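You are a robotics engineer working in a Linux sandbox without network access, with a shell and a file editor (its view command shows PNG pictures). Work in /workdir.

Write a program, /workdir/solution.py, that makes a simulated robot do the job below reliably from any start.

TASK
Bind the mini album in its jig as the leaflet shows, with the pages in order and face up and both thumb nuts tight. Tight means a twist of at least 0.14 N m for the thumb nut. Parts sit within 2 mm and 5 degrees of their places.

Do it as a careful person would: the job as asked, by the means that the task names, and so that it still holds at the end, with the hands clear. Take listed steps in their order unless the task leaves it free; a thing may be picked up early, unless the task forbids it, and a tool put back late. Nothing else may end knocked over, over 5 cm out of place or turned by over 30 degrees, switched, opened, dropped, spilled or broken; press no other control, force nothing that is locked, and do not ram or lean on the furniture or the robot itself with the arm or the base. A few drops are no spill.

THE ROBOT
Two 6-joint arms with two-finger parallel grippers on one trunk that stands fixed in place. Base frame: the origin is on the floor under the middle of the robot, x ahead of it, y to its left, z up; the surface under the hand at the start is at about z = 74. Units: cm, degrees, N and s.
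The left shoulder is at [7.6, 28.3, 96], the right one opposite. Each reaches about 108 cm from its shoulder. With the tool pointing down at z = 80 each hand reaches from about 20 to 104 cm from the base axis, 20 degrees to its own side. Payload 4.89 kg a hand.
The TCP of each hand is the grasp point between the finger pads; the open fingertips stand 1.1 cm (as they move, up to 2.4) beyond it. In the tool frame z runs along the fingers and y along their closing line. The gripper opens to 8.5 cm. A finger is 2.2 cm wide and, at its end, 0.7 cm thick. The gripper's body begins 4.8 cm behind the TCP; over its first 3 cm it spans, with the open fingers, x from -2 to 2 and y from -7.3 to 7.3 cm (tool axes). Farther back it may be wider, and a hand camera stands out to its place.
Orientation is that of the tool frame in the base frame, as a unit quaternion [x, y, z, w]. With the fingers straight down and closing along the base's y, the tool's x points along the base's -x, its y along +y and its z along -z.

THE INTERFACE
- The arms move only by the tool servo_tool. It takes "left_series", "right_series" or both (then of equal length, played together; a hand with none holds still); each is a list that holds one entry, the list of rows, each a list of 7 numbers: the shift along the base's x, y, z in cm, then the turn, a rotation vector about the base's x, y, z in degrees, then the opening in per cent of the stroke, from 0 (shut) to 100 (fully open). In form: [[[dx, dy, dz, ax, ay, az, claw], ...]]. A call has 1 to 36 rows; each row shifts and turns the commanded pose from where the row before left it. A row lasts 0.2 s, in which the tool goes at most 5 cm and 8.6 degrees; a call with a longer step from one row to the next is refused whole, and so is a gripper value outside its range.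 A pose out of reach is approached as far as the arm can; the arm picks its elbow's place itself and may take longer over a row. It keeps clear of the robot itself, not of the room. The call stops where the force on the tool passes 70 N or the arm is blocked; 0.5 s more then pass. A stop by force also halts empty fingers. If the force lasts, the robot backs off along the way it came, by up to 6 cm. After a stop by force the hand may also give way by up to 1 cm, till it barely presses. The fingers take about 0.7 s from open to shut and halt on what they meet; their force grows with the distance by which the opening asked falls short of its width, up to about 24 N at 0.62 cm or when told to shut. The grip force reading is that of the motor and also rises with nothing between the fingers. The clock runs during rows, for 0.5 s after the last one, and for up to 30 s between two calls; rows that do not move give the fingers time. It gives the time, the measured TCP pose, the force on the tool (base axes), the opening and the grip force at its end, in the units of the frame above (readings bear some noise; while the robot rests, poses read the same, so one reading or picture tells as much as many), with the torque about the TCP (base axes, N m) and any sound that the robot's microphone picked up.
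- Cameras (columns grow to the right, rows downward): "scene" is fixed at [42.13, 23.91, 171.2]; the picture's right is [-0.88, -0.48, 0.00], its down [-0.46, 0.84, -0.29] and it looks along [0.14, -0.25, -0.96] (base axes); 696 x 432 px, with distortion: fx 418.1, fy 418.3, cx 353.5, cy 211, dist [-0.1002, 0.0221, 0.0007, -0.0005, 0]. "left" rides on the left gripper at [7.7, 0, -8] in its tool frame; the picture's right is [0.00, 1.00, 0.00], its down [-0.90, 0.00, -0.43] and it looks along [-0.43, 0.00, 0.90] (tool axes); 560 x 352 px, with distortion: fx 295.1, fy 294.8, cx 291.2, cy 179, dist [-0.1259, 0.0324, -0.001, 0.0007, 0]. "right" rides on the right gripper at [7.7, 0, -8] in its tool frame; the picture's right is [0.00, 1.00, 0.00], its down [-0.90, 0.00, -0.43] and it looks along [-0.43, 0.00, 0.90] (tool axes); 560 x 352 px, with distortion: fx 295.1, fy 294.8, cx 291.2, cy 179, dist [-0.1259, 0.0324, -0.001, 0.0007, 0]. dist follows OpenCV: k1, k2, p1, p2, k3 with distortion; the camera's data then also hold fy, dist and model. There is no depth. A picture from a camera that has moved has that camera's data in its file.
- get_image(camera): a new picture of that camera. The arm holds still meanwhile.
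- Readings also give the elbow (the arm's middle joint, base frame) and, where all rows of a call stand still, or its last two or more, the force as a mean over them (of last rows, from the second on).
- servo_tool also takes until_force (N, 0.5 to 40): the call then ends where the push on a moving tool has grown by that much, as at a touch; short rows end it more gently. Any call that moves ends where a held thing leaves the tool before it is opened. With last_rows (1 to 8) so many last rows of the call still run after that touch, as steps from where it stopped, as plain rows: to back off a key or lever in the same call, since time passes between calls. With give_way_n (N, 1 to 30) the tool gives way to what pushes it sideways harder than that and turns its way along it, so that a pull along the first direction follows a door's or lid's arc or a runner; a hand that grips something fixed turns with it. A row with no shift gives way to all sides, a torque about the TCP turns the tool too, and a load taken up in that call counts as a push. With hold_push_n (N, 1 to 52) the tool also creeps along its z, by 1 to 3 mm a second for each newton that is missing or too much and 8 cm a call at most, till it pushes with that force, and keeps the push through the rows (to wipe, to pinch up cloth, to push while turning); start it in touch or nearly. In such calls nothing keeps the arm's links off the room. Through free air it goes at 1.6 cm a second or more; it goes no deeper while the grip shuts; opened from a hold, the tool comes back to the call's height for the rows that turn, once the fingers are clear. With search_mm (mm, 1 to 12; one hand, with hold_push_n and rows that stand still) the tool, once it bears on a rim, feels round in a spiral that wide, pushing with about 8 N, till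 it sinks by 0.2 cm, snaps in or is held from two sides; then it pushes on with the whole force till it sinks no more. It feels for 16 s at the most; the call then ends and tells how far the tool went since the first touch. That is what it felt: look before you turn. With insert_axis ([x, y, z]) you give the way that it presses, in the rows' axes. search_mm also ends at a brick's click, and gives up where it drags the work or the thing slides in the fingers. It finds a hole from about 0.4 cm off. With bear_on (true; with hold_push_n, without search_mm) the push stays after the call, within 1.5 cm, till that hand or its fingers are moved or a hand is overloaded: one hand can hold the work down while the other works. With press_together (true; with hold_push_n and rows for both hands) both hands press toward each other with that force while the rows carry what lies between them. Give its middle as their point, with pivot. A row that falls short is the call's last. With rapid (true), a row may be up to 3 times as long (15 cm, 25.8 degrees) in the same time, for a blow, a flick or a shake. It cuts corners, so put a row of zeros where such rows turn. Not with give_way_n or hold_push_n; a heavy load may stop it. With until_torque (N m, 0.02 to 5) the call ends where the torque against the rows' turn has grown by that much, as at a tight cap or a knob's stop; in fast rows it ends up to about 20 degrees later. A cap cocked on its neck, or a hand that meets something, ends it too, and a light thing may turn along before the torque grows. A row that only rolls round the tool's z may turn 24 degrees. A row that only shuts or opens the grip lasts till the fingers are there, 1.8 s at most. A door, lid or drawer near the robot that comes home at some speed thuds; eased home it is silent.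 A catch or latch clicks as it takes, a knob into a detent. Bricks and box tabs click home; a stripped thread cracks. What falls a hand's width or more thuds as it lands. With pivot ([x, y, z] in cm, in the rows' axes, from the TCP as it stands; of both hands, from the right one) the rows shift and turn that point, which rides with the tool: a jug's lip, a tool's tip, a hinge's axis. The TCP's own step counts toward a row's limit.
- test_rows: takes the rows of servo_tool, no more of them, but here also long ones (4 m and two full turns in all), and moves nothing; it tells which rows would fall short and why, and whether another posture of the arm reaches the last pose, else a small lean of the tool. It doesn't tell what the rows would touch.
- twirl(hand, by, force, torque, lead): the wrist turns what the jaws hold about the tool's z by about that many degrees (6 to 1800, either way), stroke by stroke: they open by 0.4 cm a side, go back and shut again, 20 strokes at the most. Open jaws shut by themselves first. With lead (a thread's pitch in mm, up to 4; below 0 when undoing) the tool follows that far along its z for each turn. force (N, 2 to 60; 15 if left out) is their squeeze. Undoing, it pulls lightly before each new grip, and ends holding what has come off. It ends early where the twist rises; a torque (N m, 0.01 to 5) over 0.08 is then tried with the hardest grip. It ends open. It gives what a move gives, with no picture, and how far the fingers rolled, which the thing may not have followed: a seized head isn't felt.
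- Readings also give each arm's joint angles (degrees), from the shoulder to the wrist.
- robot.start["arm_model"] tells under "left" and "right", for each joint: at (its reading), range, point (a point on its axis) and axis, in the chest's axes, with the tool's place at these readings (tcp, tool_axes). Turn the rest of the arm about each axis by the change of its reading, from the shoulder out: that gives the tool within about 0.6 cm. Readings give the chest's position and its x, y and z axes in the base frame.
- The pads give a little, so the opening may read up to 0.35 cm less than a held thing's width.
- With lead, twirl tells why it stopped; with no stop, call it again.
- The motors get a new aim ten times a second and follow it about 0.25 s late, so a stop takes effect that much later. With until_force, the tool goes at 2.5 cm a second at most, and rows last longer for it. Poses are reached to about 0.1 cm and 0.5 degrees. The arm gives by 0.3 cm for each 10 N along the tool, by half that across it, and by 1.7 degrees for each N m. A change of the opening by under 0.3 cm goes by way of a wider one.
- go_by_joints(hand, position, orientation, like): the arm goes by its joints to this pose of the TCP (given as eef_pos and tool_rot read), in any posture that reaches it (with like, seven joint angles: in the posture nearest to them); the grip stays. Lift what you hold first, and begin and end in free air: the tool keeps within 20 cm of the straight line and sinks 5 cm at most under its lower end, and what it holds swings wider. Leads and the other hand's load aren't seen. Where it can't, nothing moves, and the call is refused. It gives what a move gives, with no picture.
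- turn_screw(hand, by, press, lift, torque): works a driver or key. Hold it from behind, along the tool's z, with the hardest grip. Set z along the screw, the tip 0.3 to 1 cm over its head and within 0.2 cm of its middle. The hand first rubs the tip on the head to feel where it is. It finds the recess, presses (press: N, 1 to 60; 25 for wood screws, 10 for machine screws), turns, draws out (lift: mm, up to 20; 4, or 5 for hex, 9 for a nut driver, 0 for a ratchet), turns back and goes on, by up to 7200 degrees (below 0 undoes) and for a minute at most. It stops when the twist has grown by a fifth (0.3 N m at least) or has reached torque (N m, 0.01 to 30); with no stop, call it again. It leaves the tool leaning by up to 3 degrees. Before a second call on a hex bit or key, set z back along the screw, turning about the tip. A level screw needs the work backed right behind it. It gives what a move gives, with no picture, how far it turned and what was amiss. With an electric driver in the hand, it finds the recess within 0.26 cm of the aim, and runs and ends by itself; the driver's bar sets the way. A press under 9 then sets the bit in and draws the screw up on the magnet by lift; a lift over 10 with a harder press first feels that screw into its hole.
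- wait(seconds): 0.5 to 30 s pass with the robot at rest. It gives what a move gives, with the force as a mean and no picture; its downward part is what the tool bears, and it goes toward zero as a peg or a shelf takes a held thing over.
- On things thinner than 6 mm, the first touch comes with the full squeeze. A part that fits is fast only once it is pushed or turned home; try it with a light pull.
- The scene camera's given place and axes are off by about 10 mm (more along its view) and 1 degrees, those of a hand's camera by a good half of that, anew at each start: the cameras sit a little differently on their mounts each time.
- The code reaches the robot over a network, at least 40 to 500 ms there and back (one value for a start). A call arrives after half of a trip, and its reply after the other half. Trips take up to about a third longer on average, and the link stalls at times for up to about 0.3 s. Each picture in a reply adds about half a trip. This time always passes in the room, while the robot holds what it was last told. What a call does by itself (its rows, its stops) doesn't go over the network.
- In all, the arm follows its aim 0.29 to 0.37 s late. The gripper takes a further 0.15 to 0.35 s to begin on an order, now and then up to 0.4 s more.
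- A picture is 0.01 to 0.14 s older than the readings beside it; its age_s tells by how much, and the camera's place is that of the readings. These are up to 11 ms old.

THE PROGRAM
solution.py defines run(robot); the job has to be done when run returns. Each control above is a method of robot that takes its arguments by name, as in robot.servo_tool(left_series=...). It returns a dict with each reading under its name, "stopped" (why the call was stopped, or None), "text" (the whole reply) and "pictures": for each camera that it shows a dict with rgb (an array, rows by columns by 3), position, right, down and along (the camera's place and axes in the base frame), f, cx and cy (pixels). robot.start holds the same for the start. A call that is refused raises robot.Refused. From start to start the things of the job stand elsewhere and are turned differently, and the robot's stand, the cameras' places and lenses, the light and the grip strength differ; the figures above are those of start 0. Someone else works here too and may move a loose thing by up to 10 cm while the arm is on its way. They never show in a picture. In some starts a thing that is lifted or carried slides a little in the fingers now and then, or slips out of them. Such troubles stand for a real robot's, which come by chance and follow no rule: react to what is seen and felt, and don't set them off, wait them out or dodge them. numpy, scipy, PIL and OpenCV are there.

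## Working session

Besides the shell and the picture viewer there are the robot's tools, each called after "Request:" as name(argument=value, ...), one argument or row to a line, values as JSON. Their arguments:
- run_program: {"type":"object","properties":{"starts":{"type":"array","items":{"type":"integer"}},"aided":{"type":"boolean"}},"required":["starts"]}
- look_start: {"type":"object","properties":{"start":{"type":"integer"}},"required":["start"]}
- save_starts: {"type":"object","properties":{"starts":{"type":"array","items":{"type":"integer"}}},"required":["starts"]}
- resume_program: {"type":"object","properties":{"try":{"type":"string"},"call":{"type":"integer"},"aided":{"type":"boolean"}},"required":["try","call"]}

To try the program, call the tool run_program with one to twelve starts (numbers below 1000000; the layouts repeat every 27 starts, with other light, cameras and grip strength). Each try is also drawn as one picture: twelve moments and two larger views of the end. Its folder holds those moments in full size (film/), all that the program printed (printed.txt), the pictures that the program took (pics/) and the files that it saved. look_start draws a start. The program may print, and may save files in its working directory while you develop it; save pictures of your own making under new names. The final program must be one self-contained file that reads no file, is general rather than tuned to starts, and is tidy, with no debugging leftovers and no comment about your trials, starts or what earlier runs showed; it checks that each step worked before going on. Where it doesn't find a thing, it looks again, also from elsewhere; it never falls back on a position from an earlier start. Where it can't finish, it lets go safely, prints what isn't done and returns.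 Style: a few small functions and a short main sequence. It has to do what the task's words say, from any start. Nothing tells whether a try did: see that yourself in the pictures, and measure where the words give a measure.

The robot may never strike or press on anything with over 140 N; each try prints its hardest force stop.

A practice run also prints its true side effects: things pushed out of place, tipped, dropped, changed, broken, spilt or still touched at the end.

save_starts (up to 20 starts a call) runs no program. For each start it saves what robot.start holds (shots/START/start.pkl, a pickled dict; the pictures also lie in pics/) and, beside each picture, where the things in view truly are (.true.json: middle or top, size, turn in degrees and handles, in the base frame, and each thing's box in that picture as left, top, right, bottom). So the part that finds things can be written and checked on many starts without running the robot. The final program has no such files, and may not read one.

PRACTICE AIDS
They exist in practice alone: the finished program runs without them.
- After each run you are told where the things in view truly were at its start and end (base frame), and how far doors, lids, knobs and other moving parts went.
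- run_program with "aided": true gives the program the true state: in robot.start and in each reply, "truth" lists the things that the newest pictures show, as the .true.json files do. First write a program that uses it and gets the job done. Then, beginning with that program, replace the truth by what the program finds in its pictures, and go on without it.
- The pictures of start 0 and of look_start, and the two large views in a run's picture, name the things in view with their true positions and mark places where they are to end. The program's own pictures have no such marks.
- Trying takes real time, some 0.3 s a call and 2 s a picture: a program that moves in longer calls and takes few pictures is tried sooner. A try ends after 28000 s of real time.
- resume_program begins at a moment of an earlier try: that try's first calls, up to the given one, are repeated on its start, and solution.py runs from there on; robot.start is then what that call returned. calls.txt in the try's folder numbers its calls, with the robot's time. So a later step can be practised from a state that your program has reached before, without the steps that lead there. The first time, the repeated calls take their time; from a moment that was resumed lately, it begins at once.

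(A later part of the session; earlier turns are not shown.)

```bash
cd /workdir && wc -l src/*.py && cat src/d_job.py
```

```text
  125 src/a_geom.py
  400 src/b_vision.py
  147 src/c_hand.py
  859 src/d_job.py
   29 src/e_main.py
 1560 total


# ---------------------------------------------------------------- finding things

TRAVEL_Z = 83.0     # TCP height at which empty fingers pass over the posts
SPARE_REACH = 1.2
ATTEMPTS = 14


def note(*words):
    pass


class Bench:
    """What is known of the work: the jig, the stack in it and where loose parts were last seen."""

    def __init__(self, robot):
        self.robot = robot
        self.hands = [Hand(robot, "right"), Hand(robot, "left")]
        self.jig = None
        self.board = {}     # the back board's pose as each hand's camera measures it
        self.stack = []
        self.nuts_on = []
        self.seen = {kind: [] for kind in (*LEAFLET_ORDER, NUT)}
        self.overviews = []
        self.busy = None

    def use(self, hand):
        """Clears the other hand out of the way."""
        if self.busy is not hand:
            park(self.hands[self.hands[0] is hand])
        self.busy = hand

    def top(self, hand):
        """The top face of the stack."""
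        return raised(self.board[hand], sum(part.thickness for part in self.stack))

    def seat(self, hand, kind):
        """Where the next part is to lie."""
        return self.top(hand) @ pose((0, BOARD.hole_y - kind.hole_y, kind.thickness))

    def table(self, hand):
        return self.board[hand][2, 3] - BOARD.thickness - REST_HEIGHT

    def ground(self, hand, points):
        """The height of the table, the jig or the stack under each point."""
        boxes, top = list(JIG_BOXES), -BOARD.thickness
        for part in (BOARD, *self.stack):
            top, middle = top + part.thickness, BOARD.hole_y - part.hole_y
            boxes.append((0, part.length / 2, middle - part.width / 2, middle + part.width / 2, top))
            if part.picture:
                boxes.append((0, *part.picture, top + part.picture_height))
        x, y, _ = np.moveaxis(apply(inverse(self.board[hand]), points), -1, 0)
        return np.max([np.where((inner <= abs(x)) & (abs(x) < outer) & (near < y) & (y < far),
                                self.board[hand][2, 3] + top, self.table(hand))
                       for inner, outer, near, far, top in boxes], 0)

    def post_top(self, hand):
        return self.board[hand][2, 3] + POST_HEIGHT

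    def on_tip(self, hand, post):
        """The pose of a nut that just touches the tip of a post (0 or 1)."""
        return self.board[hand] @ pose(holes(BOARD)[post] + (0, 0, POST_HEIGHT + NUT.thickness))

    def on_cover(self, hand, post):
        return self.top(hand) @ pose(holes(BOARD)[post] + (0, 0, NUT.thickness))

    def is_loose(self, kind, part):
        """Whether a sighting lies on the mat's part of the table and is not something already bound."""
        ahead, aside = part[:2, 3] - self.jig[:2, 3]
        bound = kind is NUT and any(apart(part, done) < 3.0 for done in self.nuts_on)
        return -22 < ahead < 22.5 and abs(aside) < 42 and not bound


def travel(hand, goal, opening=None):
    """Moves the empty hand to a pose, rising over the work on the way."""
    way, hand.aim = [goal], hand.tool
    if apart(hand.aim, goal) > 1.0 or abs(yaw_of(goal @ inverse(hand.aim))) > 10:
        ends = [raised(end, TRAVEL_Z - end[2, 3]) for end in (hand.aim, goal) if end[2, 3] < TRAVEL_Z - 0.5]
        way = [hand.leaned(end, end[:3, 3], 0.3) for end in ends] + way
    if not hand.move(*way, opening=opening, step=4.5, still=1):
        raise Trouble(f"the {hand.side} arm was stopped on its way: {hand.stopped}")


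def park(hand):
    travel(hand, level((52, 36 * hand.sign, 97), 0) @ FINGERS_DOWN)


def view(hand, target, yaw, height, tilt=0.0):
    """A tool pose from which the hand's camera sees a point."""
    tool = level(np.add(target, (0, 0, height)), yaw) @ FINGERS_DOWN
    return hand.leaned(turned(tool, tilt * tool[:3, 1], target), target)


def scene_shot(bench):
    shot = Shot(bench.robot.get_image(camera="scene")["pictures"]["scene"])
    shot.balance_on_mat(*(((75, 0), 25) if bench.jig is None else (bench.jig[:2, 3], 15)))
    return shot


def find_jig(bench):
    """Looks with the scene camera, then with the arms drawn aside, then with each hand from above."""
    def shots():
        yield scene_shot(bench)
        for hand in bench.hands:
            park(hand)
        yield scene_shot(bench)
        for hand in bench.hands:
            bench.use(hand)
            travel(hand, view(hand, (72, 10 * hand.sign, TABLE_Z), 0, 28), STROKE)
            shot = hand.look()
            shot.balance_on_mat((75, 0), 25)
            yield shot

    for shot in shots():
        found = match(shot, BOARD, level((75, 0, TABLE_Z + REST_HEIGHT + BOARD.thickness), 0), 35, least=0.55)
        if found:
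            return found[0][1]
    raise Trouble("the jig with the back board was not found")


def measure_jig(bench, hand):
    """Views the back board from several sides; that gives its pose and the true place of the hand's camera."""
    bench.use(hand)
    own = -90 * hand.sign
    for extra in (0, 2):
        shots, boards = [], []
        for aside, yaw, height, tilt in ((12, 0, 15, 8), (-5, 0, 10, 0), (0, -0.7 * own, 8, 0), (0, 0, 8, 24),
                                         (5, 0, 7, 0), (0, own / 2, 8, -12), (0, own, 10, 22), (0, own, 7, 0)):
            centre = bench.jig[:3, 3]
            travel(hand, view(hand, centre + (0, aside * hand.sign, 0), yaw, height + extra, tilt), STROKE)
            shot = hand.look()
            if not shots:
                shot.balance_on_mat(centre, 15)
                hand.gain = shot.gain
            found = match(shot, BOARD, level(centre, 0), 6, least=0.5)
            if found:
                shots.append(shot)
                boards.append(found[0][1])
        if len(shots) < 7:
            continue
        first = holes_first(shots[-1], BOARD, refine(shots[-1], BOARD, boards[-1], (2, 2, 1, 2, 2, 5))[0])
        boards = [board if board[:3, 0] @ first[:3, 0] > 0 else board @ level((0, 0, 0), 180) for board in boards]
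        hand.mount, board, error = calibrate(shots, boards)
        note("mount", hand.side, V(inverse(CAMERA_MOUNT) @ hand.mount), P(board), round(error, 2))
        if error < 0.6:
            bench.jig = bench.board[hand] = board
            return
    raise Trouble(f"the {hand.side} camera could not measure the jig")


def sightings(bench, shot, kind, least=0.45):
    plane = level((*bench.jig[:2, 3], TABLE_Z + 1.4), 0)
    return [part for _, part in match(shot, kind, plane, 42, least=least) if bench.is_loose(kind, part)]


def overview(bench, hand, ahead, aside, height):
    bench.use(hand)
    travel(hand, view(hand, bench.jig[:3, 3] + (ahead, aside * hand.sign, 0), 0, height), STROKE)
    return hand.look()


def search_shots(bench):
    """New pictures of the mat, from one place after another."""
    first = bench.busy or bench.hands[0]
    for place in ((-10, 14, 24), (5, 14, 20), (8, 2, 14), (8, 26, 14), (-12, 26, 14), (-14, 2, 14)):
        for hand in sorted(bench.hands, key=lambda hand: hand is not first):
            yield overview(bench, hand, *place)


def guesses(bench, kind):
    """Places to look for a part: where it was last seen, then what new pictures show."""
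    while bench.seen[kind]:
        yield bench.seen[kind].pop(0)
    for shot in search_shots(bench):
        yield from sightings(bench, shot, kind)
    for shot in search_shots(bench):
        yield from sightings(bench, shot, EDGEWISE, 0.6) if kind is SPACER else sightings(bench, shot, kind, 0.3)


def survey(bench):
    """Measures the jig with both hands and notes where the loose parts lie."""
    bench.jig = find_jig(bench)
    for hand in bench.hands[::-1]:
        measure_jig(bench, hand)
        for place in ((5, 17, 20), (-11, 14, 24)):
            bench.overviews.append(overview(bench, hand, *place))
            for kind, known in bench.seen.items():
                if len(known) < (LEAFLET_ORDER + (NUT, NUT)).count(kind) or kind in (SPACER, NUT):
                    known += [part for part in sightings(bench, bench.overviews[-1], kind)
                              if part[1, 3] * hand.sign > -8 and all(apart(part, other) > 3 for other in known)]
    bench.seen[SPACER].sort(key=lambda part: -part[0, 3])
    for kind, known in bench.seen.items():
        note(kind.name, *map(P, known))


def reach_over(hand, part):
    """By how much the arm could still stretch with its fingers pointing down just above a part."""
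    return hand.spare_reach(level(part[:3, 3] + (0, 0, 3.5), 0) @ FINGERS_DOWN)


def grip_yaw(bench, hand, part):
    """The tool's yaw that shuts the fingers across a part, with the camera on the hand's own side at the jig."""
    return yaw_of(part) + (180 if np.sin(np.radians(yaw_of(bench.jig))) * hand.sign > 0 else 0)


def upright_spacer(bench, part):
    """A spacer is the same from both ends: take it the way round that lies nearer to the jig's."""
    return part if part[:3, 0] @ bench.jig[:3, 0] > 0 else part @ level((0, 0, 0), 180)


def best_match(bench, shot, kind, target, heights=(0,)):
    """The sighting of a loose part that fits best and lies nearest to where it is expected."""
    expected, pull = level(target, 0), 0.1 if kind in (SPACER, NUT) else 0.02
    found = [(score - pull * apart(part, expected) - 0.04 * abs(height), part) for height in heights
             for score, part in match(shot, kind, raised(expected, height), 11, least=0.35) if bench.is_loose(kind, part)]
    return max(found, key=lambda fit: fit[0])[1] if found else None


def locate_flat(bench, hand, kind, guess):
    """Measures a loose page, spacer or cover from close by. Gives None if it is not there."""
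    table = bench.table(hand)
    for _ in range(3):
        guess = upright_spacer(bench, guess) if kind is SPACER else guess
        target = (*guess[:2, 3], table + REST_HEIGHT + kind.thickness)
        travel(hand, view(hand, target, grip_yaw(bench, hand, guess), 7), min(STROKE, kind.width + 3.0))
        shot = hand.look()
        part = best_match(bench, shot, kind, target, (0,) if kind is SPACER else (-1.2, 0, 1.0, 2.0, 3.0))
        if part is None:
            return None
        part, agree = measure(shot, kind, part, (0.8, 0.8, 1.4, 20, 10, 6))
        part = holes_first(shot, kind, part) if kind is PINK else upright_spacer(bench, part) if kind is SPACER else part
        if apart(part, guess) < 3.0 and part[:3, 0] @ guess[:3, 0] > 0.9:
            break
        guess = part
    for top in (table + kind.thickness, target[2]):
        if abs(part[2, 3] - top) < 0.3 and tilt_of(part) < 3:
            part, agree = refine(shot, kind, level((*part[:2, 3], top), yaw_of(part)), (1, 1, 0.01, 0.01, 0.01, 5), (4, 2.5))
    fit = fitness(shot, kind, [part])[0]
    note("look", kind.name, P(part), round(agree, 2), round(float(fit), 2))
    above_table = apply(part, outline(kind)[0])[:, 2].min() > table - 0.2
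    return part if agree > (0.7 if kind is SPACER else 0.5) and fit > 0.55 and above_table else None


def locate_fallen_spacer(bench, hand, guess):
    """Measures a spacer that may lie at any height and roll, from above and both sides. Gives None if it is not there."""
    guess = upright_spacer(bench, level((*guess[:2, 3], bench.table(hand) + REST_HEIGHT), yaw_of(guess)))
    shots = []
    for aside in (0, -8, 8):
        travel(hand, view(hand, apply(guess, (0, aside, 0)), grip_yaw(bench, hand, guess), 8), STROKE)
        shots.append(hand.look())
    part = fallen_spacer(shots, guess)
    if part is None or part[2, 3] < bench.table(hand) - 0.3:
        return None
    sunk = np.percentile(bench.ground(hand, apply(part, outline(SPACER)[0])), 70) + SPACER.thickness - part[2, 3]
    note("look spacer", P(raised(part, sunk) if tilt_of(part) < 1 and sunk > -0.4 else part), 1, 1)
    return upright_spacer(bench, raised(part, sunk) if tilt_of(part) < 1 and -0.4 < sunk < 0.5 else part)


def locate_lying_nut(hand, shots, middle):
    """Measures a nut that lies on its side, with one more look straight at one end."""
    face = lying_nut(shots, middle)
    if silhouette_fit(shots, face) > 0.6:
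        middle = apply(face, (0, 0, -NUT.thickness / 2))
        travel(hand, view(hand, middle, heading(-face[:2, 2]), 5, -15), STROKE)
        shots = shots + [hand.look()]
        face = lying_nut(shots, middle)
    note("lying", P(face), round(heading(face[:2, 2])), round(silhouette_fit(shots, face), 2))
    return closed_end(shots[-1], face) if silhouette_fit(shots, face) > 0.6 else None


def locate_nut(bench, hand, guess):
    """Measures a loose nut from two sides, which also gives its height. Gives None if it is not there."""
    shots, tops = [], []
    for aside in (7, 0):
        target = (*guess[:2, 3], bench.table(hand) + NUT.thickness)
        travel(hand, view(hand, np.add(target, (0, aside * hand.sign, 0)), 0, 8), STROKE)
        shots.append(hand.look())
        guess = best_match(bench, shots[-1], NUT, target)
        if guess is None:
            return None
        tops.append(refine(shots[-1], NUT, guess, (1, 1, 1, 0.01, 0.01, 0.01), (8, 4, 2.5))[0][:3, 3])
    nut, agree = refine(shots[-1], NUT, pose(triangulate(shots, tops)), (1, 1, 0.02, 0.01, 0.01, 0.01), (4, 2.5))
    fit = silhouette_fit(shots, nut)
    note("look", NUT.name, P(nut), round(agree, 2), round(float(fit), 2))
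    height = nut[2, 3] - target[2]
    if any(apart(nut, bench.on_tip(hand, post)) < 1.0 for post in (0, 1)):
        return None
    if agree < (0.5 if fit > 0.85 else 0.7) or height < -0.4:
        return locate_lying_nut(hand, shots, nut[:3, 3])
    return closed_end(shots[-1], raised(nut, -height) if height < 0.3 else nut)


def find(bench, kind, preferred=()):
    """A loose part, as measured by the nearer hand or by a preferred one that reaches it."""
    for guess in guesses(bench, kind):
        able = [hand for hand in preferred if reach_over(hand, guess) > SPARE_REACH]
        hand = max(able or bench.hands, key=lambda hand: reach_over(hand, guess))
        bench.use(hand)
        part = locate_nut(bench, hand, guess) if kind is NUT else locate_flat(bench, hand, kind, guess)
        if kind is SPACER and (part is None or tilt_of(part) > 0.5 or apart(part, bench.jig) < 14):
            part = locate_fallen_spacer(bench, hand, guess if part is None else part)
        if part is not None:
            return hand, part
    raise Trouble(f"no loose {kind.name} was found")


def clutter(shots, frame, half_length, half_width):
    """The share of a rectangle on the table that the pictures do not show to be bare mat."""
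    x, y = np.meshgrid(np.arange(-half_length, half_length + 0.1, 0.5), np.arange(-half_width, half_width + 0.1, 0.5))
    points = apply(frame, np.stack([x, y, 0 * x], -1))
    shown, taken = False, False
    for shot in shots:
        pixels = shot.project(points)
        shown |= shot.sees(pixels)
        taken |= shot.sees(pixels) & (shot.sample(shot.hsv[..., 0], pixels) < 170)
< truncated lines 324-546 >
...(hand, kind, raised(hover, 0.7 + max(0.0, bench.post_top(hand) - lowest_fingertip(hover, kind.width))))
    width = hand.width
    held = in_hand(hand, kind, held)
    start = hand.leaned(raised(entry, 0.3) @ inverse(held), apply(entry, (0, kind.hole_y, 0.3)), 0.6)
    seated = raised(start, seat[2, 3] - entry[2, 3] - 0.3)
    obstacle = seat[2, 3] - kind.thickness + (bench.stack[-1].picture_height if bench.stack else 0)
    if kind is COVER:  # it overhangs the pages
        obstacle = bench.board[hand][2, 3]
    gap = max(0.1, obstacle + 0.15 - lowest_fingertip(seated, kind.width + 0.5))
    note("gap", round(gap, 2), round(tilt_of(start), 1), round(hand.spare_reach(start), 1))
    if tilt_of(start) > 28 or tilt_of(start @ held) > 6 or gap > entry[2, 3] - seat[2, 3] - 0.35:
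        raise Trouble(f"the {kind.name} cannot be threaded in this grip")
    hand.move(start, step=1.0, still=1)
    hand.home_in(start)
    if hand.width < width - 0.06:
        raise Trouble(f"the {kind.name} has twisted in the fingers")
    home = hand.work_down(raised(seated, gap))
    if not home and hand.tool[2, 3] > start[2, 3] - 0.75:
        raise Trouble(f"the holes of the {kind.name} miss the posts")
    if home and kind is COVER:
        bed_in(hand)
    let_go(hand)


def on_posts(bench, hand, kind, part):
    """Whether both holes of a part are at the posts."""
    posts = apply(bench.board[hand], holes(BOARD))
    return np.linalg.norm((apply(part, holes(kind)) - posts)[:, :2], axis=1).max() < 0.5


def press_down(hand, place):
    """Pushes down on a place with the shut fingertips. Tells whether they got down to its height."""
    tool = level(place[:3, 3], yaw_of(place) + 90) @ FINGERS_DOWN @ pose((0, 0, -fingertip(0)))
    tool = hand.leaned(raised(tool, 4.0), place[:3, 3] + (0, 0, 4.0))
    travel(hand, tool, 0.0)
    home = hand.work_down(raised(tool, place[2, 3] + 0.1 - lowest_fingertip(tool, 0)))
    hand.move(tool, step=1.5)
    return home


def reseat(bench, hand, cover):
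    """Grips the cover where it hangs on the posts, eases it up and beds it in anew."""
    tool = plan_grip(bench, hand, COVER, cover)
    if tool is not None:
        travel(hand, raised(tool, 2.0), COVER.width + 1.3)
        hand.home_in(raised(tool, 2.0), 0.1)
        if hand.move(tool, step=0.5, until_force=3):
            hand.grip(COVER.width - 0.8)
            hand.move(raised(bench.seat(hand, COVER) @ inverse(cover) @ tool, 0.4), until_force=4)
            bed_in(hand)
        let_go(hand)


def posts_show(bench, hand, shot):
    """Whether the picture has the tips of the posts where they belong."""
    tips = holes(BOARD)[:, None] + [(x, 0, POST_HEIGHT - z) for x, z in product((-0.15, 0, 0.15), (0.1, 0.3, 0.5))]
    return shot.sample(shot.mask("brass"), shot.project(apply(bench.board[hand], tips))).mean() > 0.2


def look_at_stack(bench, hand, kind):
    """The pose of the part if it is on both posts, or else None."""
    seat = bench.seat(hand, kind)
    travel(hand, view(hand, seat[:3, 3], 0, 7, -15), STROKE)
    shot = hand.look()
    heights = np.arange(-1.5, 3.0, 0.1)
    fits = fitness(shot, kind, [raised(seat, height) for height in heights])
    height = heights[fits > fits.max() - 0.02].mean()
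    note("scan", round(height, 2), round(float(fits.max()), 2))
    if fits.max() > 0.75 and seat[2, 3] + height < bench.post_top(hand) - 0.7 and not posts_show(bench, hand, shot):
        raise Trouble("the back board has left its place in the jig")
    part, agree = refine(shot, kind, seat, (0.05, 0.05, 0.5, 5, 5, 1), (8, 4, 2.5))
    if fits.max() > 0.75 and -0.45 < height < 0.25:
        note("x fine", kind.name, apply(part, holes(kind))[:, 2] - seat[2, 3], round(agree, 2))
        return part if kind in (PINK, COVER) and agree > 0.65 else seat
    if agree < 0.65:
        part, agree = measure(shot, kind, raised(seat, 0.8), (0.3, 0.3, 1.0, 15, 6, 2))
    fit = fitness(shot, kind, [part])[0]
    note("stack", V(inverse(seat) @ part), round(agree, 2), round(float(fit), 2))
    return part if agree > 0.45 and fit > 0.55 and on_posts(bench, hand, kind, part) else None


def settle(bench, hand, kind):
    """Tells whether the part now lies flat on the stack, after working it down where it hangs on the posts."""
    spine = bench.seat(hand, kind) @ pose((0, kind.hole_y, 0))
    pressed = False
    for attempt in range(7):
        part = look_at_stack(bench, hand, kind)
        if part is None:
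            break
        first, second = apply(part, holes(kind))[:, 2] - spine[2, 3]
        if kind is COVER and 0.12 + 0.03 * attempt < max(first, second) < 0.4:
            note("x reseat")
            reseat(bench, hand, part)
        elif pressed or max(first, second) < 0.3:
            return True
        elif abs(second - first) > 0.7:  # jammed askew, so the higher end goes first
            press_down(hand, spine @ pose((np.sign(second - first) * (HOLE_X + 1.4), 0, max(0.0, min(first, second)))))
        else:
            pressed = press_down(hand, spine)
    return False


def bring(bench, hand, kind, part, repeats):
    """Threads a part onto the posts and tells so, or else only moves it to where it is better to grip."""
    shape = kind
    if kind is SPACER and abs(part[2, 1]) > 0.8:
        shape, part = EDGEWISE, part @ pose(rotvec=(-90 * np.sign(part[2, 1]), 0, 0)) @ pose((0, 0, SPACER.width / 2))
    tool = plan_grip(bench, hand, shape, part) if repeats % 3 < 2 else None
    if tool is None:
        bench.seen[kind].insert(0, sweep(bench, hand, shape, part, ways_out(bench, hand, shape, part)[repeats % 2]))
        return False
    held = pick(hand, shape, part, tool)
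    if hand.width < EDGEWISE.width:
        lay_down(bench, hand, kind, [hand], level((0, 0, 0), grip_yaw(bench, hand, bench.jig)) @ FINGERS_DOWN)
        return False
    thread(bench, hand, kind, held)
    return True


def add_to_stack(bench, kind):
    """Gets a part onto the posts, from wherever it lies or falls."""
    tried = []
    for _ in range(ATTEMPTS):
        hand, part = find(bench, kind)
        repeats = sum(apart(part, earlier) < 0.7 for earlier in tried)
        tried.append(part)
        try:
            if (repeats or not on_posts(bench, hand, kind, part)) and not bring(bench, hand, kind, part, repeats):
                continue
        except Trouble as trouble:
            note("TROUBLE", trouble)
            if recover(bench, hand, kind, [hand]):
                continue
        if settle(bench, hand, kind):
            bench.stack.append(kind)
            return
        look_round(bench, hand, kind)
    raise Trouble(f"the {kind.name} did not get onto the posts")


# ---------------------------------------------------------------- thumb nuts

NUT_GRIP = 1.0      # depth of the fingertips below the nut's top
NUT_TORQUE = 0.19   # N m; what is asked of the wrist
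NUT_TIGHT = 0.15    # N m; what will do where the pads slip first
HALF_STROKE = 143   # degrees
NUT_OPEN, NUT_LIGHT = NUT.width + 0.9, NUT.width - 0.35


def nut_tool(nut, yaw=0.0):
    return level(nut[:3, 3] + (0, 0, fingertip(NUT.width) - NUT_GRIP), yaw) @ FINGERS_DOWN


def nut_grip(hand, nut):
    """The tool's pose for a loose nut; for one that is far off it leans away from the shoulder."""
    tips = nut[:3, 3] - (0, 0, NUT_GRIP)
    tool = hand.leaned(nut_tool(nut, heading(hand.outward(nut))), tips, SPARE_REACH)
    return raised(tool, 0.6 * (tips[2] - lowest_fingertip(tool, NUT.width)))


def turn_over(bench, hand, nut, takers):
    """Gives a fallen nut a quarter turn: from its head onto its side, or from its side onto its foot."""
    middle, lying = apply(nut, (0, 0, -NUT.thickness / 2)), tilt_of(nut) > 45
    tool = level(middle, heading(-nut[:2, 2] if lying else hand.outward(nut))) @ FINGERS_DOWN
    tool = hand.leaned(tool @ pose(rotvec=(0, -25, 0)) @ pose((0, 0, 0.4 - fingertip(NUT.width))), middle, SPARE_REACH)
    ground = middle[2] - (NUT.width if lying else NUT.thickness) / 2
    pick(hand, NUT, nut, raised(tool, max(0.0, ground + 0.2 - lowest_fingertip(tool, NUT.width))))
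    lay_down(bench, hand, NUT, takers, level(middle, 90 * hand.sign) @ FINGERS_DOWN @ pose(rotvec=(0, 55, 0)))


def touch_down(hand, tool):
    """Lines the hand up just above a pose, lowers it until it bears and gives the height reached."""
    above = raised(tool, 0.4)
    hand.move(raised(hand.aim, above[2, 3] - hand.aim[2, 3]), step=0.25, until_force=3)
    hand.move(above)
    hand.home_in(above)
    hand.move(raised(tool, -0.9), step=0.25, until_force=3)
    state("touch %.2f" % (hand.tool[2, 3] - tool[2, 3]), hand)
    if hand.is_empty():
        raise Trouble("the thumb nut has left the fingers")
    return hand.tool[2, 3]


def set_on_post(bench, hand, post, held):
    """Feels for the place where the held nut sinks onto a post, and starts its thread under a light push.

    The pads keep the nut midway between them, but it may have slid along them."""
    tool = nut_tool(bench.on_tip(hand, post)) @ pose((-held[0, 3], 0, 0))
    carry(hand, NUT, raised(tool, 1.1))
    places = [shifted(tool, (x, y, 0)) for x, y in ((0, 0), (0.2, 0), (-0.2, 0), (0, 0.15), (0, -0.15), (0.4, 0), (-0.4, 0))]
    heights = []
    for place in places:
        heights.append(touch_down(hand, place))
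        if heights[-1] < tool[2, 3] - 0.25:
            break
    else:
        touch_down(hand, places[np.argmin(heights)])
    hand.roll(hand.middle_yaw - HALF_STROKE, NUT_LIGHT, hold_push_n=2, until_torque=0.1)
    state("sunk %.2f" % (hand.tool[2, 3] - tool[2, 3]), hand)
    let_go(hand)


def run_down(hand):
    """Spins the nut down its thread in long strokes with a light grip, until it begins to bear."""
    for stroke in range(9):
        free = hand.roll(hand.middle_yaw - HALF_STROKE, NUT_LIGHT, until_torque=0.1)
        state("stroke %d yaw %.0f T %s t %.0f" % (stroke, hand.lean_and_yaw(hand.tool)[3], hand.reply[hand.side + "_wrist_torque"], hand.reply["t"]), hand)
        if not free:
            return
        hand.roll(hand.middle_yaw + HALF_STROKE, NUT_OPEN)


def tighten(hand):
    """Twists the nut by small steps with the hardest grip, lets go and tells whether it took the torque."""
    hand.roll(0, NUT_OPEN)
    hand.grip(0)
    most = 0.0
    for yaw in range(-12, -121, -12):
        free = hand.roll(yaw, 0, step=4.1, until_torque=max(0.03, NUT_TORQUE - hand.twist))
        most = max(most, hand.twist if free else NUT_TORQUE)
        state("twist %d %.2f %d g %s" % (yaw, hand.twist, free, hand.reply[hand.side + "_grasp_force"]), hand)
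        if most > NUT_TORQUE - 0.02:
            break
    let_go(hand)
    return most >= NUT_TIGHT


def nudge(hand, edge):
    """Pushes an edge back to its place, with the side of the shut fingers. The edge's x axis points outward."""
    yaw = (yaw_of(edge) + 90) % 180 - 90
    end = hand.leaned(level(edge[:3, 3] + 0.4 * edge[:3, 0], yaw) @ FINGERS_DOWN @ pose((0, 0, -fingertip(0))), edge[:3, 3])
    start = shifted(end, 2.2 * edge[:3, 0])
    travel(hand, raised(start, 3.5), 0.0)
    if hand.move(start, step=0.5, until_force=3):
        hand.move(end, step=0.1, until_force=2.5)
        state("x nudge", hand)
    hand.move(start, raised(start, 3.5), step=1.0)


def look_at_album(bench, hand, post):
    """A picture of a post, taken once the album lies flat in its jig and rides on none of the corner blocks."""
    cover = bench.top(hand)
    edges = [level((0, 0, 0), yaw) @ pose((size / 2, 0, -1.2)) for yaw, size in
             ((0, COVER.length), (90, COVER.width), (180, COVER.length), (270, COVER.width))]
    for _ in range(4):
        travel(hand, view(hand, bench.on_cover(hand, post)[:3, 3], 0, 4), NUT.width + 3)
        shot = hand.look()
        seen = refine(shot, COVER, cover, (0.3, 0.3, 0.3, 5, 3, 2))[0]
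        note("album", V(inverse(cover) @ seen))
        if seen[2, 3] < cover[2, 3] + 0.2 or tilt_of(seen) < 2:
            return shot
        nudge(hand, cover @ max(edges, key=lambda edge: (seen @ edge)[2, 3]))
    raise Trouble("the album does not lie flat in its jig")


def nut_gap(bench, hand, post):
    """How far the nut on a post stands above the cover, or None if no nut is seen there."""
    seat, shot = bench.on_cover(hand, post), look_at_album(bench, hand, post)
    nut, agree = refine(shot, NUT, seat, (0.05, 0.05, 0.6, 0.01, 0.01, 0.01))
    fits = fitness(shot, NUT, [raised(seat, height) for height in (0, 0.5, 1.0)])
    note("nut", V(inverse(seat) @ nut), round(agree, 2), fitness(shot, NUT, [nut]), fits)
    return None if fits.max() < 0.45 else nut[2, 3] - seat[2, 3] if agree > 0.45 else 0.5 * fits.argmax()


def reach_round(bench, hand, post):
    """Brings the open fingers down round the nut on a post."""
    bench.use(hand)
    tool = nut_tool(bench.on_cover(hand, post))
    travel(hand, raised(tool, 2.0), NUT_OPEN)
    hand.home_in(raised(tool, 2.0), 0.1)
    if not hand.move(tool, step=0.5, until_force=4):
        raise Trouble("the fingers do not pass round the thumb nut")
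    hand.home_in(tool, 0.08)


def start_nut(bench, post):
    """Brings a loose nut onto a post. Gives the hand that did it."""
    spare = {hand: hand.spare_reach(nut_tool(bench.on_tip(hand, post))) for hand in bench.hands}
    turners = [hand for hand in bench.hands if spare[hand] >= min(SPARE_REACH, max(spare.values()))]
    for _ in range(ATTEMPTS):
        hand, nut = find(bench, NUT, turners)
        try:
            if nut[2, 2] < 0.7:
                turn_over(bench, hand, nut, turners)
                continue
            held = pick(hand, NUT, nut, nut_grip(hand, nut))
            if hand not in turners or tilt_of(hand.aim) > 0.5:
                lay_down(bench, hand, NUT, turners, hand.aim)
                continue
            set_on_post(bench, hand, post, held)
        except Trouble as trouble:
            note("TROUBLE", trouble)
            if recover(bench, hand, NUT, turners):
                continue
        if hand in turners and nut_gap(bench, hand, post) is not None:
            return hand
        look_round(bench, hand, NUT)
    raise Trouble("no thumb nut got onto the post")


def fasten(bench, post):
    """Screws a nut onto a post until it is tight and seen to bear on the cover. Gives the hand that did it."""
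    gap = None
    for _ in range(3):
        if gap is None:
            hand = start_nut(bench, post)
        reach_round(bench, hand, post)
        run_down(hand)
        tight = tighten(hand)
        gap = nut_gap(bench, hand, post)
        if tight and gap is not None and gap < 0.2:
            bench.nuts_on.append(bench.on_cover(hand, post))
            return hand
    raise Trouble("a thumb nut does not get tight")


def retighten(bench, hand, post):
    """The second nut may take load off the first, so that one is tried again."""
    reach_round(bench, hand, post)
    if not tighten(hand):
        raise Trouble("the first thumb nut does not get tight")
```

```bash
cd /workdir && cat src/c_hand.py src/e_main.py; ls; ls runs 2>/dev/null | tail -30
```

```text
# ---------------------------------------------------------------- the arms

STROKE = 8.5
PAN_AXIS, SHOULDER_Z = (6.0, 42.0), 96.0
ARM_LENGTH, WRIST_ASIDE, WRIST_OUT, TOOL_LENGTH = 81.7, 13.3, 10.0, 24.2


class Trouble(Exception):
    """A step did not work."""


class Hand:
    """One arm with its gripper and camera. `tool` is the measured pose and `aim` the commanded one."""

    def __init__(self, robot, side):
        self.robot, self.side = robot, side
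        self.sign = 1 if side == "left" else -1
        self.mount, self.gain = CAMERA_MOUNT, 1.0
        self.read(robot.start)
        self.aim, self.opening = self.tool, self.width

    @property
    def middle_yaw(self):
        return -15 * self.sign

    def read(self, reply):
        rotation = Rotation.from_quat(reply[self.side + "_tool_rot"])
        self.tool = pose(reply[self.side + "_eef_pos"], rotation.as_rotvec(degrees=True))
        self.width = reply[self.side + "_width"]
        self.force = np.array(reply.get(self.side + "_mean force", reply[self.side + "_force"]))
        self.twist = reply[self.side + "_wrist_torque"][2]
        self.stopped = reply["stopped"]
        self.reply = {k: v for k, v in reply.items() if k != "pictures"}

    def look(self):
        shot = Shot(self.robot.get_image(camera=self.side)["pictures"][self.side], self.tool @ self.mount, self.gain)
        shot.tool = self.tool
        shot.hide_fingers(self.width)
        return shot

    def spare_reach(self, tool):
        """By how much the arm could still stretch at this pose."""
        wrist = tool[:3, 3] - TOOL_LENGTH * tool[:3, 2] - (PAN_AXIS[0], self.sign * PAN_AXIS[1], SHOULDER_Z)
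        pan = np.arctan2(wrist[1], wrist[0]) + self.sign * np.arcsin(min(1.0, WRIST_ASIDE / np.hypot(*wrist[:2])))
        aside = np.array([-np.sin(pan), np.cos(pan), 0])
        outward = np.cross(tool[:3, 2], aside)
        end = wrist - aside * (wrist @ aside) - WRIST_OUT * outward / np.linalg.norm(outward)
        return ARM_LENGTH - np.linalg.norm(end)

    def outward(self, place):
        """The level direction from the shoulder to a place."""
        way = place[:2, 3] - (PAN_AXIS[0], self.sign * PAN_AXIS[1])
        return way / np.linalg.norm(way)

    def leaned(self, tool, point, spare=1.0):
        """The pose, leaned about a point away from the shoulder by as little as brings it within reach."""
        x, y = self.outward(tool)
        for angle in range(46):
            trial = turned(tool, (angle * y, -angle * x, 0), point)
            if self.spare_reach(trial) > spare:
                break
        return trial

    def lean_and_yaw(self, tool):
        """An orientation as a lean and a yaw that lies within the range of the wrist."""
        axis = np.cross((0, 0, -1), tool[:3, 2])
        lean = axis / max(np.linalg.norm(axis), 1e-9) * tilt_of(tool)
        yaw = yaw_of(pose(rotvec=-lean) @ tool @ FINGERS_DOWN)
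        return np.r_[lean, (yaw - self.middle_yaw + 180) % 360 - 180 + self.middle_yaw]

    def rows(self, start, goal, step):
        first, last = self.lean_and_yaw(start), self.lean_and_yaw(goal)
        shift = goal[:3, 3] - start[:3, 3]
        count = int(max(np.linalg.norm(shift) / step, np.linalg.norm(last - first) / 7.5)) + 1
        turns = [pose(rotvec=way[:3]) @ level((0, 0, 0), way[3]) for way in np.linspace(first, last, count + 1)]
        claw = float(np.clip(100 * self.opening / STROKE, 0, 100))
        return [[*(shift / count).tolist(), *rotvec_of(b @ inverse(a)).tolist(), claw] for a, b in zip(turns, turns[1:])]

    def send(self, rows, **guard):
        self.read(self.robot.servo_tool(**{self.side + "_series": [rows]}, **guard))

    def move(self, *goals, opening=None, step=4.0, still=0, **guard):
        """Goes through the poses, then rests for `still` rows. Tells whether nothing stopped it."""
        self.opening = self.opening if opening is None else opening
        way = [self.aim, *goals] + [goals[-1] if goals else self.aim] * still
        rows = [row for start, goal in zip(way, way[1:]) for row in self.rows(start, goal, step)]
        for first in range(0, len(rows), 36):
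            self.send(rows[first:first + 36], **guard)
            if self.stopped:
                break
        self.aim = self.tool if self.stopped or "hold_push_n" in guard else way[-1]
        miss = inverse(self.aim) @ self.tool
        if np.linalg.norm(miss[:3, 3]) > 1.2 or np.linalg.norm(rotvec_of(miss)) > 3:
            note("SHORT", P(self.aim), P(self.tool))
            self.aim, self.stopped = self.tool, "it fell short"
        return not self.stopped

    def grip(self, opening):
        return self.move(opening=opening, still=2)

    def circle(self, centre, radius):
        angles = np.linspace(0, 2 * np.pi, 9)
        self.move(*(shifted(centre, (radius * np.cos(angle), radius * np.sin(angle), 0)) for angle in angles), centre)

    def work_down(self, goal):
        """Lowers the hand to a pose. Where it catches, it circles under a light push until it slips on.

        It gives up when what it holds twists or leaves the fingers."""
        width = self.width
        for radius in (0.15, 0.25, 0.15, 0.35, 0.25):
            self.move(goal, step=0.25, until_force=4)
            left = self.tool[2, 3] - goal[2, 3]
            state("work_down %.2f" % left, self)
            if not self.stopped or left < 0.2:
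                return True
            if self.width < width - 0.15:
                break
            self.circle(raised(goal, left - 0.2), radius)
        return False

    def roll(self, yaw, opening, step=23.9, **guard):
        """Sets the grip, then turns the tool about its own axis to a yaw. Tells whether nothing stopped it."""
        self.opening = opening
        angle = self.lean_and_yaw(self.aim)[3] - yaw
        count = int(abs(angle) / step) + 1
        claw = 100 * opening / STROKE
        self.send([[0, 0, 0, 0, 0, 0, claw]] + [[0, 0, 0, *(self.aim[:3, 2] * angle / count).tolist(), claw]] * count, **guard)
        self.aim = self.tool if self.stopped or "hold_push_n" in guard else self.aim @ pose(rotvec=(0, 0, angle))
        return not self.stopped

    def is_empty(self):
        """Whether the fingers, told to squeeze, have met nothing."""
        return self.width < self.opening + (0.25 if self.opening else 0.15)

    def home_in(self, goal, tolerance=0.05):
        """Goes on toward a pose until the readings agree with it; the joints stick by about a millimetre."""
        for _ in range(5):
            error = goal[:3, 3] - self.tool[:3, 3]
            twist = rotvec_of(goal @ inverse(self.tool))
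            if np.linalg.norm(error * (1, 1, 0.5)) < tolerance and np.linalg.norm(twist) < 0.4:
                break
            self.aim = shifted(turned(self.tool, 0.25 * twist, self.tool[:3, 3]), 0.25 * error)
            if not self.move(goal, still=1):
                break
        return np.linalg.norm(goal[:3, 3] - self.tool[:3, 3]) < 0.3


# ---------------------------------------------------------------- the job

def clear_away(bench):
    """Lowers anything still held until it bears on something, lets go and draws both hands back."""
    for hand in bench.hands:
        try:
            if not hand.is_empty():
                hand.move(raised(hand.aim, TABLE_Z - lowest_fingertip(hand.aim, hand.width)), step=0.5, until_force=3)
                let_go(hand)
            park(hand)
        except (Trouble, bench.robot.Refused) as trouble:
            print(f"The {hand.side} hand could not be drawn back: {trouble}")


def run(robot):
    bench = Bench(robot)
    try:
        survey(bench)
        for kind in LEAFLET_ORDER:
            add_to_stack(bench, kind)
        hands = [fasten(bench, post) for post in (0, 1)]
        retighten(bench, hands[0], 0)
        print("The album is bound and both thumb nuts are tight.")
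    except (Trouble, robot.Refused) as trouble:
        missing = [kind.name for kind in (*LEAFLET_ORDER, NUT, NUT)][len(bench.stack) + len(bench.nuts_on):]
        print(f"Stopped because {trouble}. Not done: {', '.join(missing) or 'the last tightening'}.")
    clear_away(bench)
base.py
build.sh
clean_v1.py
dev.py
dsum.py
ed.py
exp1.py
exp10.py
exp11.py
exp12.py
exp13.py
exp14.py
exp15.py
exp2.py
exp3.py
exp4.py
exp5.py
exp6.py
exp7.py
exp8.py
exp9.py
fs.py
full.py
mont.py
my
off.py
offp.py
p1.py
p2.py
pics
pm.py
rolls.py
runs
shots
solution.py
src
src_old1
src_old2
src_old3
src_old4
src_old5
src_old6
src_old7
stackshots.pkl
start0
strip.py
sum.py
t1.py
t10.py
t11.py
t12.py
t13.py
t14.py
t15.py
t16.py
t17.py
t2.py
t3.py
t4.py
t5.py
t6.py
t7.py
t8.py
t9.py
t_reach.py
truth.pkl
vis0.py
050_start61
050_start62
050_start72
051_start52
051_start54
051_start56
051_start57
051_start58
051_start59
051_start60
051_start62
053_start57
053_start59
054_start57
054_start59
055_start3
055_start57
055_start59
056_start63
056_start64
056_start65
056_start66
056_start67
056_start68
056_start69
056_start70
056_start71
056_start73
056_start74
056_start75
```

```bash
cd /workdir && sed -n 322,550p src/d_job.py
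```

```text
    Gives the place and the tool's pose just above it."""
    tips = pose(apply(attitude, (0, 0, fingertip(hand.width))))
    low = raised(attitude, TABLE_Z + 2.0 - lowest_fingertip(attitude, hand.width))
    room = np.array([kind.length, kind.width]) / 2 + ((11, 3) if tilt_of(attitude) > 45 else 2)
    spots = [level((*(bench.jig[:2, 3] + (ahead, aside)), TABLE_Z), yaw_of(bench.jig))
             for ahead in range(-20, 17, 2) for aside in range(-30, 31, 2)]
    for spot in sorted(spots, key=lambda spot: apart(spot, tips)):
        tool = shifted(low, (*(spot - tips)[:2, 3], 0))
        if (min(hand.spare_reach(tool), max(reach_over(taker, spot) for taker in takers)) > SPARE_REACH + 1.5
                and clutter(bench.overviews, spot, *room) < 0.01):
            return spot, tool
    raise Trouble("there is no free place on the mat")


# ---------------------------------------------------------------- handling parts

DEPTH = 0.4     # of the fingertips below a flat part
SWEEP = 6.5     # how far a part is slid at a time


def grips(bench, hand, kind, part):
    """The tool's poses for a flat part from which its seat can be reached as well, the squarest and most central first.

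    With each comes how far the shallower fingertip reaches past the part's top edge."""
    seat = raised(bench.seat(hand, kind), 4.5)
    straight = level((0, 0, 0), grip_yaw(bench, hand, part) - yaw_of(part)) @ FINGERS_DOWN
    bank = np.degrees(np.arcsin(part[2, 1]))
    choices = sorted(product(range(-24, 25, 2), range(-20, 21, 2), range(-4, 5)),
                     key=lambda grip: np.hypot(grip[0] * max(1.0, kind.width / 2.5), grip[1]) + 3 * abs(grip[2]))
    for roll, pitch, along in choices:
        skew = kind.width / 2 * abs(np.sin(np.radians(roll)))
        depth = kind.thickness + max(DEPTH, skew + 0.1)
        tool = (level(apply(part, (along, 0, 0)), yaw_of(part)) @ pose(rotvec=(bank + roll, pitch, 0)) @ straight
                @ pose((0, 0, depth - fingertip(kind.width))))
        if skew < 0.75 and all(hand.spare_reach(end) > SPARE_REACH for end in (raised(tool, 2), seat @ inverse(part) @ tool)):
            yield tool, depth - skew + 0.8 * abs((inverse(tool) @ part)[2, 0])


def plan_grip(bench, hand, kind, part):
    """The best grip at which the fingers get at a flat part's edges where it lies, or None."""
    for play, enough in ((0.9, 0.19), (0.6, 0.19), (0.6, 0.08)):
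        for tool, bite in grips(bench, hand, kind, part):
            under = bench.ground(hand, fingertips(tool, kind.width, play))
            blocked = max(0.0, np.max(under - fingertips(tool, kind.width)[:, 2]) / -tool[2, 2])
            if bite - blocked > enough:
                note("lean", *np.round(rotvec_of(inverse(level((0, 0, 0), grip_yaw(bench, hand, part)) @ FINGERS_DOWN) @ tool)[:2]), round((inverse(tool) @ part)[0, 3]), round(bite - blocked, 2))
                return tool @ pose((0, 0, -max(0.0, blocked - 0.1)))
    return None


def pick(hand, kind, part, tool):
    """Comes down on a part along the fingers, grips it and lifts it clear; gives its pose in the tool's frame."""
    above = tool @ pose((0, 0, -kind.thickness - DEPTH - 1.0))
    travel(hand, above @ pose((0, 0, -2.5)), kind.width + 1.3)
    if hand.move(above, step=0.5, until_force=3):
        hand.home_in(above, 0.15)
    state("above %s" % (hand.tool[:3, 3] - above[:3, 3]), hand)
    if not hand.move(tool, step=0.5, until_force=3):
        state("touch", hand)
        narrow = kind.width + 0.6
        hand.move(raised(hand.aim, fingertip(narrow) - fingertip(hand.opening)), opening=narrow, still=1)
        hand.move(tool, step=0.3, until_force=3)
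        state("touch again", hand)
    if hand.tool[2, 3] > tool[2, 3] + kind.thickness + DEPTH:
        raise Trouble(f"the fingers do not get down to the {kind.name}")
    hand.grip(max(0.0, kind.width - 0.8))
    if kind is SPACER and hand.is_empty():  # it may have tipped onto its edge
        hand.grip(0)
    state("grip", hand)
    if hand.width > kind.width + 0.25:
        let_go(hand)
        raise Trouble(f"the fingers have caught more than the {kind.name}")
    held = inverse(hand.tool) @ part
    hand.move(raised(hand.aim, 1.5 if kind is NUT else 1.5 + 0.12 * tilt_of(part)), step=1.0)
    if hand.is_empty():
        raise Trouble(f"the grip on the {kind.name} failed")
    return held


def pusher(bench, hand, kind, part, axis):
    """The tool's pose for sliding a part along an axis of its own, and whether the shut fingertips get behind its edge."""
    half, flat = abs(axis) @ (kind.length / 2, kind.width / 2, 0), level((0, 0, 0), yaw_of(part))
    way, across = apply(flat, axis), apply(flat, np.cross((0, 0, 1), axis))
    gap = 1.2 + 0.5 * abs(axis[0])
    choices = [(gap, aside, play) for play in (0.8, 0.4) for aside in (0, 0.4, -0.4, 0.8, -0.8)]
    for behind, aside, play in choices + [(-min(half, 1.2), 0, 0)]:
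        place = apply(part, -half * axis) - behind * way + aside * across
        tool = level(place, grip_yaw(bench, hand, part)) @ FINGERS_DOWN @ pose((0, 0, -fingertip(0)))
        if bench.ground(hand, fingertips(tool, 0, play)).max() < place[2] - 0.1:
            break
    for offset in ((0, 0, 4.0), SWEEP * way + (0, 0, 4.0)):
        tool = shifted(hand.leaned(shifted(tool, offset), place + offset), np.negative(offset))
    return tool, behind > 0


def ways_out(bench, hand, kind, part):
    """The part's own axes, those first along which it can be pushed freely toward bare mat within reach."""
    x, y = np.mgrid[-1:1:25j, -1:1:13j]
    body = apply(part, np.stack([x * kind.length / 2, y * kind.width / 2, 0 * x - kind.thickness], -1))
    flat = level((*part[:2, 3], TABLE_Z), yaw_of(part))

    def drawback(axis):
        way = flat[:3, :3] @ axis
        hits = np.array([bench.ground(hand, body + step * way) > body[..., 2] + 0.2 for step in np.linspace(0, SWEEP, 11)])
        goal, by_edge = shifted(flat, SWEEP * way), pusher(bench, hand, kind, part, axis)[1]
        return (2 * np.mean(np.maximum.accumulate(np.any(hits & ~hits[0], (1, 2))))
                + clutter(bench.overviews, goal, kind.length / 2 + 1, kind.width / 2 + 1.5)
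                + 0.2 * max(0.0, SPARE_REACH - reach_over(hand, goal)) + 0.15 * abs(axis[0])
                + (0 if by_edge else 1.2 / max(kind.width, 1.5)))

    axes = np.array([(1, 0, 0), (-1, 0, 0), (0, 1, 0), (0, -1, 0)])
    note("x ways", np.round([drawback(axis) for axis in axes], 2))
    return sorted(axes, key=drawback)


def sweep(bench, hand, kind, part, axis):
    """Slides a part that cannot be gripped along one of its axes. Gives the place at which to look for it."""
    way = apply(level((0, 0, 0), yaw_of(part)), axis)
    tool, by_edge = pusher(bench, hand, kind, part, axis)
    travel(hand, raised(tool, 4.0), 0.0)
    hand.home_in(raised(tool, 4.0), 0.1)
    hand.move(raised(tool, TABLE_Z - 0.5 - lowest_fingertip(tool, 0)), step=0.5, until_force=2.5)
    state("x down %d" % (2 * by_edge - 1), hand)
    push = 2.5 if by_edge else 6
    hand.move(still=5, hold_push_n=push)
    end = shifted(hand.aim, SWEEP * way)
    if not hand.move(end, step=0.2, hold_push_n=push, until_force=6 + 1.5 * push):  # caught at a step
        state("x caught", hand)
        hand.move(raised(hand.aim, 0.35))
        hand.move(raised(end, hand.aim[2, 3] - end[2, 3]), step=0.5, until_force=5)
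    state("x swept", hand)
    hand.move(raised(hand.aim, 3.5), step=1.5)
    return shifted(part, SWEEP / 2 * way)


def carry(hand, kind, goal):
    """Takes the held part to a pose above the posts, staying low until it comes near them."""
    start = hand.aim
    share = max(0.0, 1 - (kind.length / 2 + HOLE_X + 2.5) / max(apart(start, goal), 0.1))
    climb = shifted(start, np.r_[share * (goal - start)[:2, 3], max(0.0, goal[2, 3] - start[2, 3])])
    hand.move(hand.leaned(climb, climb[:3, 3]), goal, step=3.0, still=1)
    state("carried", hand)
    if hand.stopped:
        raise Trouble(f"the {kind.name} did not reach the posts: {hand.stopped}")


def in_hand(hand, kind, held):
    """Measures where the held part sits in the tool's frame; the pads keep it midway between them."""
    if hand.is_empty():
        raise Trouble(f"the {kind.name} has left the fingers")
    squared = turned(held, (0, 0, -((yaw_of(held) + 90) % 180 - 90)), held[:3, 3])
    shot = hand.look()
    slack = (0.7, 0.2, 0.5, 1.5 * kind.width, 10, 1.5)
    part, agree = measure(shot, kind, shot.tool @ shifted(squared, (0, -held[1, 3], 0)), slack)
    note("held", V(inverse(shot.tool @ held) @ part), round(agree, 2), (inverse(shot.tool) @ part)[:3, 3], hand.width)
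    if agree < 0.45:
        raise Trouble(f"the {kind.name} sits badly between the fingers")
    return inverse(shot.tool) @ part


def let_go(hand):
    hand.grip(min(STROKE, hand.width + 1.0))
    hand.move(raised(hand.aim, 3.5), step=1.5)


def lay_down(bench, hand, kind, takers, attitude):
    """Sets what the hand holds down on the mat, within reach of one of the takers, and notes where it is."""
    spot, tool = free_spot(bench, hand, kind, takers, attitude)
    travel(hand, tool)
    hand.move(raised(tool, -3.0), step=0.5, until_force=2.5)
    state("laid", hand)
    if hand.width < EDGEWISE.width:  # a spacer on its edge, which one finger now tips over
        hand.grip(2.0)
        low = raised(hand.aim, bench.table(hand) + 0.8 - lowest_fingertip(hand.aim, 2.0))
        hand.move(low, low @ pose((0, 2.0, 0)), step=0.5, until_force=4)
    let_go(hand)
    bench.seen[kind].insert(0, spot)


def recover(bench, hand, kind, takers):
    """Frees the hand after a mishap. Tells whether it still had the part and has laid it down."""
    try:
        if not hand.is_empty():
            lay_down(bench, hand, kind, takers, hand.aim)
            return True
    except Trouble as trouble:
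        note("TROUBLE", trouble)
        if not hand.is_empty():
            raise
    let_go(hand)
    return False


def look_round(bench, hand, kind):
    """Notes anew where parts of a kind lie, the nearest to the hand first."""
    place = hand.aim
    found = sightings(bench, overview(bench, hand, -3, 10, 20), kind)
    others = [part for part in bench.seen[kind] if all(apart(part, other) > 3 for other in found)]
    bench.seen[kind] = sorted(found, key=lambda part: apart(part, place)) + others


# ---------------------------------------------------------------- pages, spacers and cover

def bed_in(hand):
    """Pushes the held cover onto the stack and works it round there, so that it hangs on neither post."""
    hand.move(raised(hand.aim, -0.8), step=0.25, until_force=4)
    state("x bed", hand)
    hand.circle(raised(hand.aim, -0.15), 0.15)
    state("x bedded", hand)


def thread(bench, hand, kind, held):
    """Carries the held part over the posts and lowers it along them, as far as the fingers clear the stack."""
    seat = bench.seat(hand, kind)
    entry = raised(seat, bench.post_top(hand) + kind.thickness - seat[2, 3])
    hover = entry @ inverse(held)
    carry(hand, kind, raised(hover, 0.7 + max(0.0, bench.post_top(hand) - lowest_fingertip(hover, kind.width))))
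    width = hand.width
    held = in_hand(hand, kind, held)
    start = hand.leaned(raised(entry, 0.3) @ inverse(held), apply(entry, (0, kind.hole_y, 0.3)), 0.6)
    seated = raised(start, seat[2, 3] - entry[2, 3] - 0.3)
    obstacle = seat[2, 3] - kind.thickness + (bench.stack[-1].picture_height if bench.stack else 0)
    if kind is COVER:  # it overhangs the pages
        obstacle = bench.board[hand][2, 3]
    gap = max(0.1, obstacle + 0.15 - lowest_fingertip(seated, kind.width + 0.5))
    note("gap", round(gap, 2), round(tilt_of(start), 1), round(hand.spare_reach(start), 1))
    if tilt_of(start) > 28 or tilt_of(start @ held) > 6 or gap > entry[2, 3] - seat[2, 3] - 0.35:
        raise Trouble(f"the {kind.name} cannot be threaded in this grip")
```

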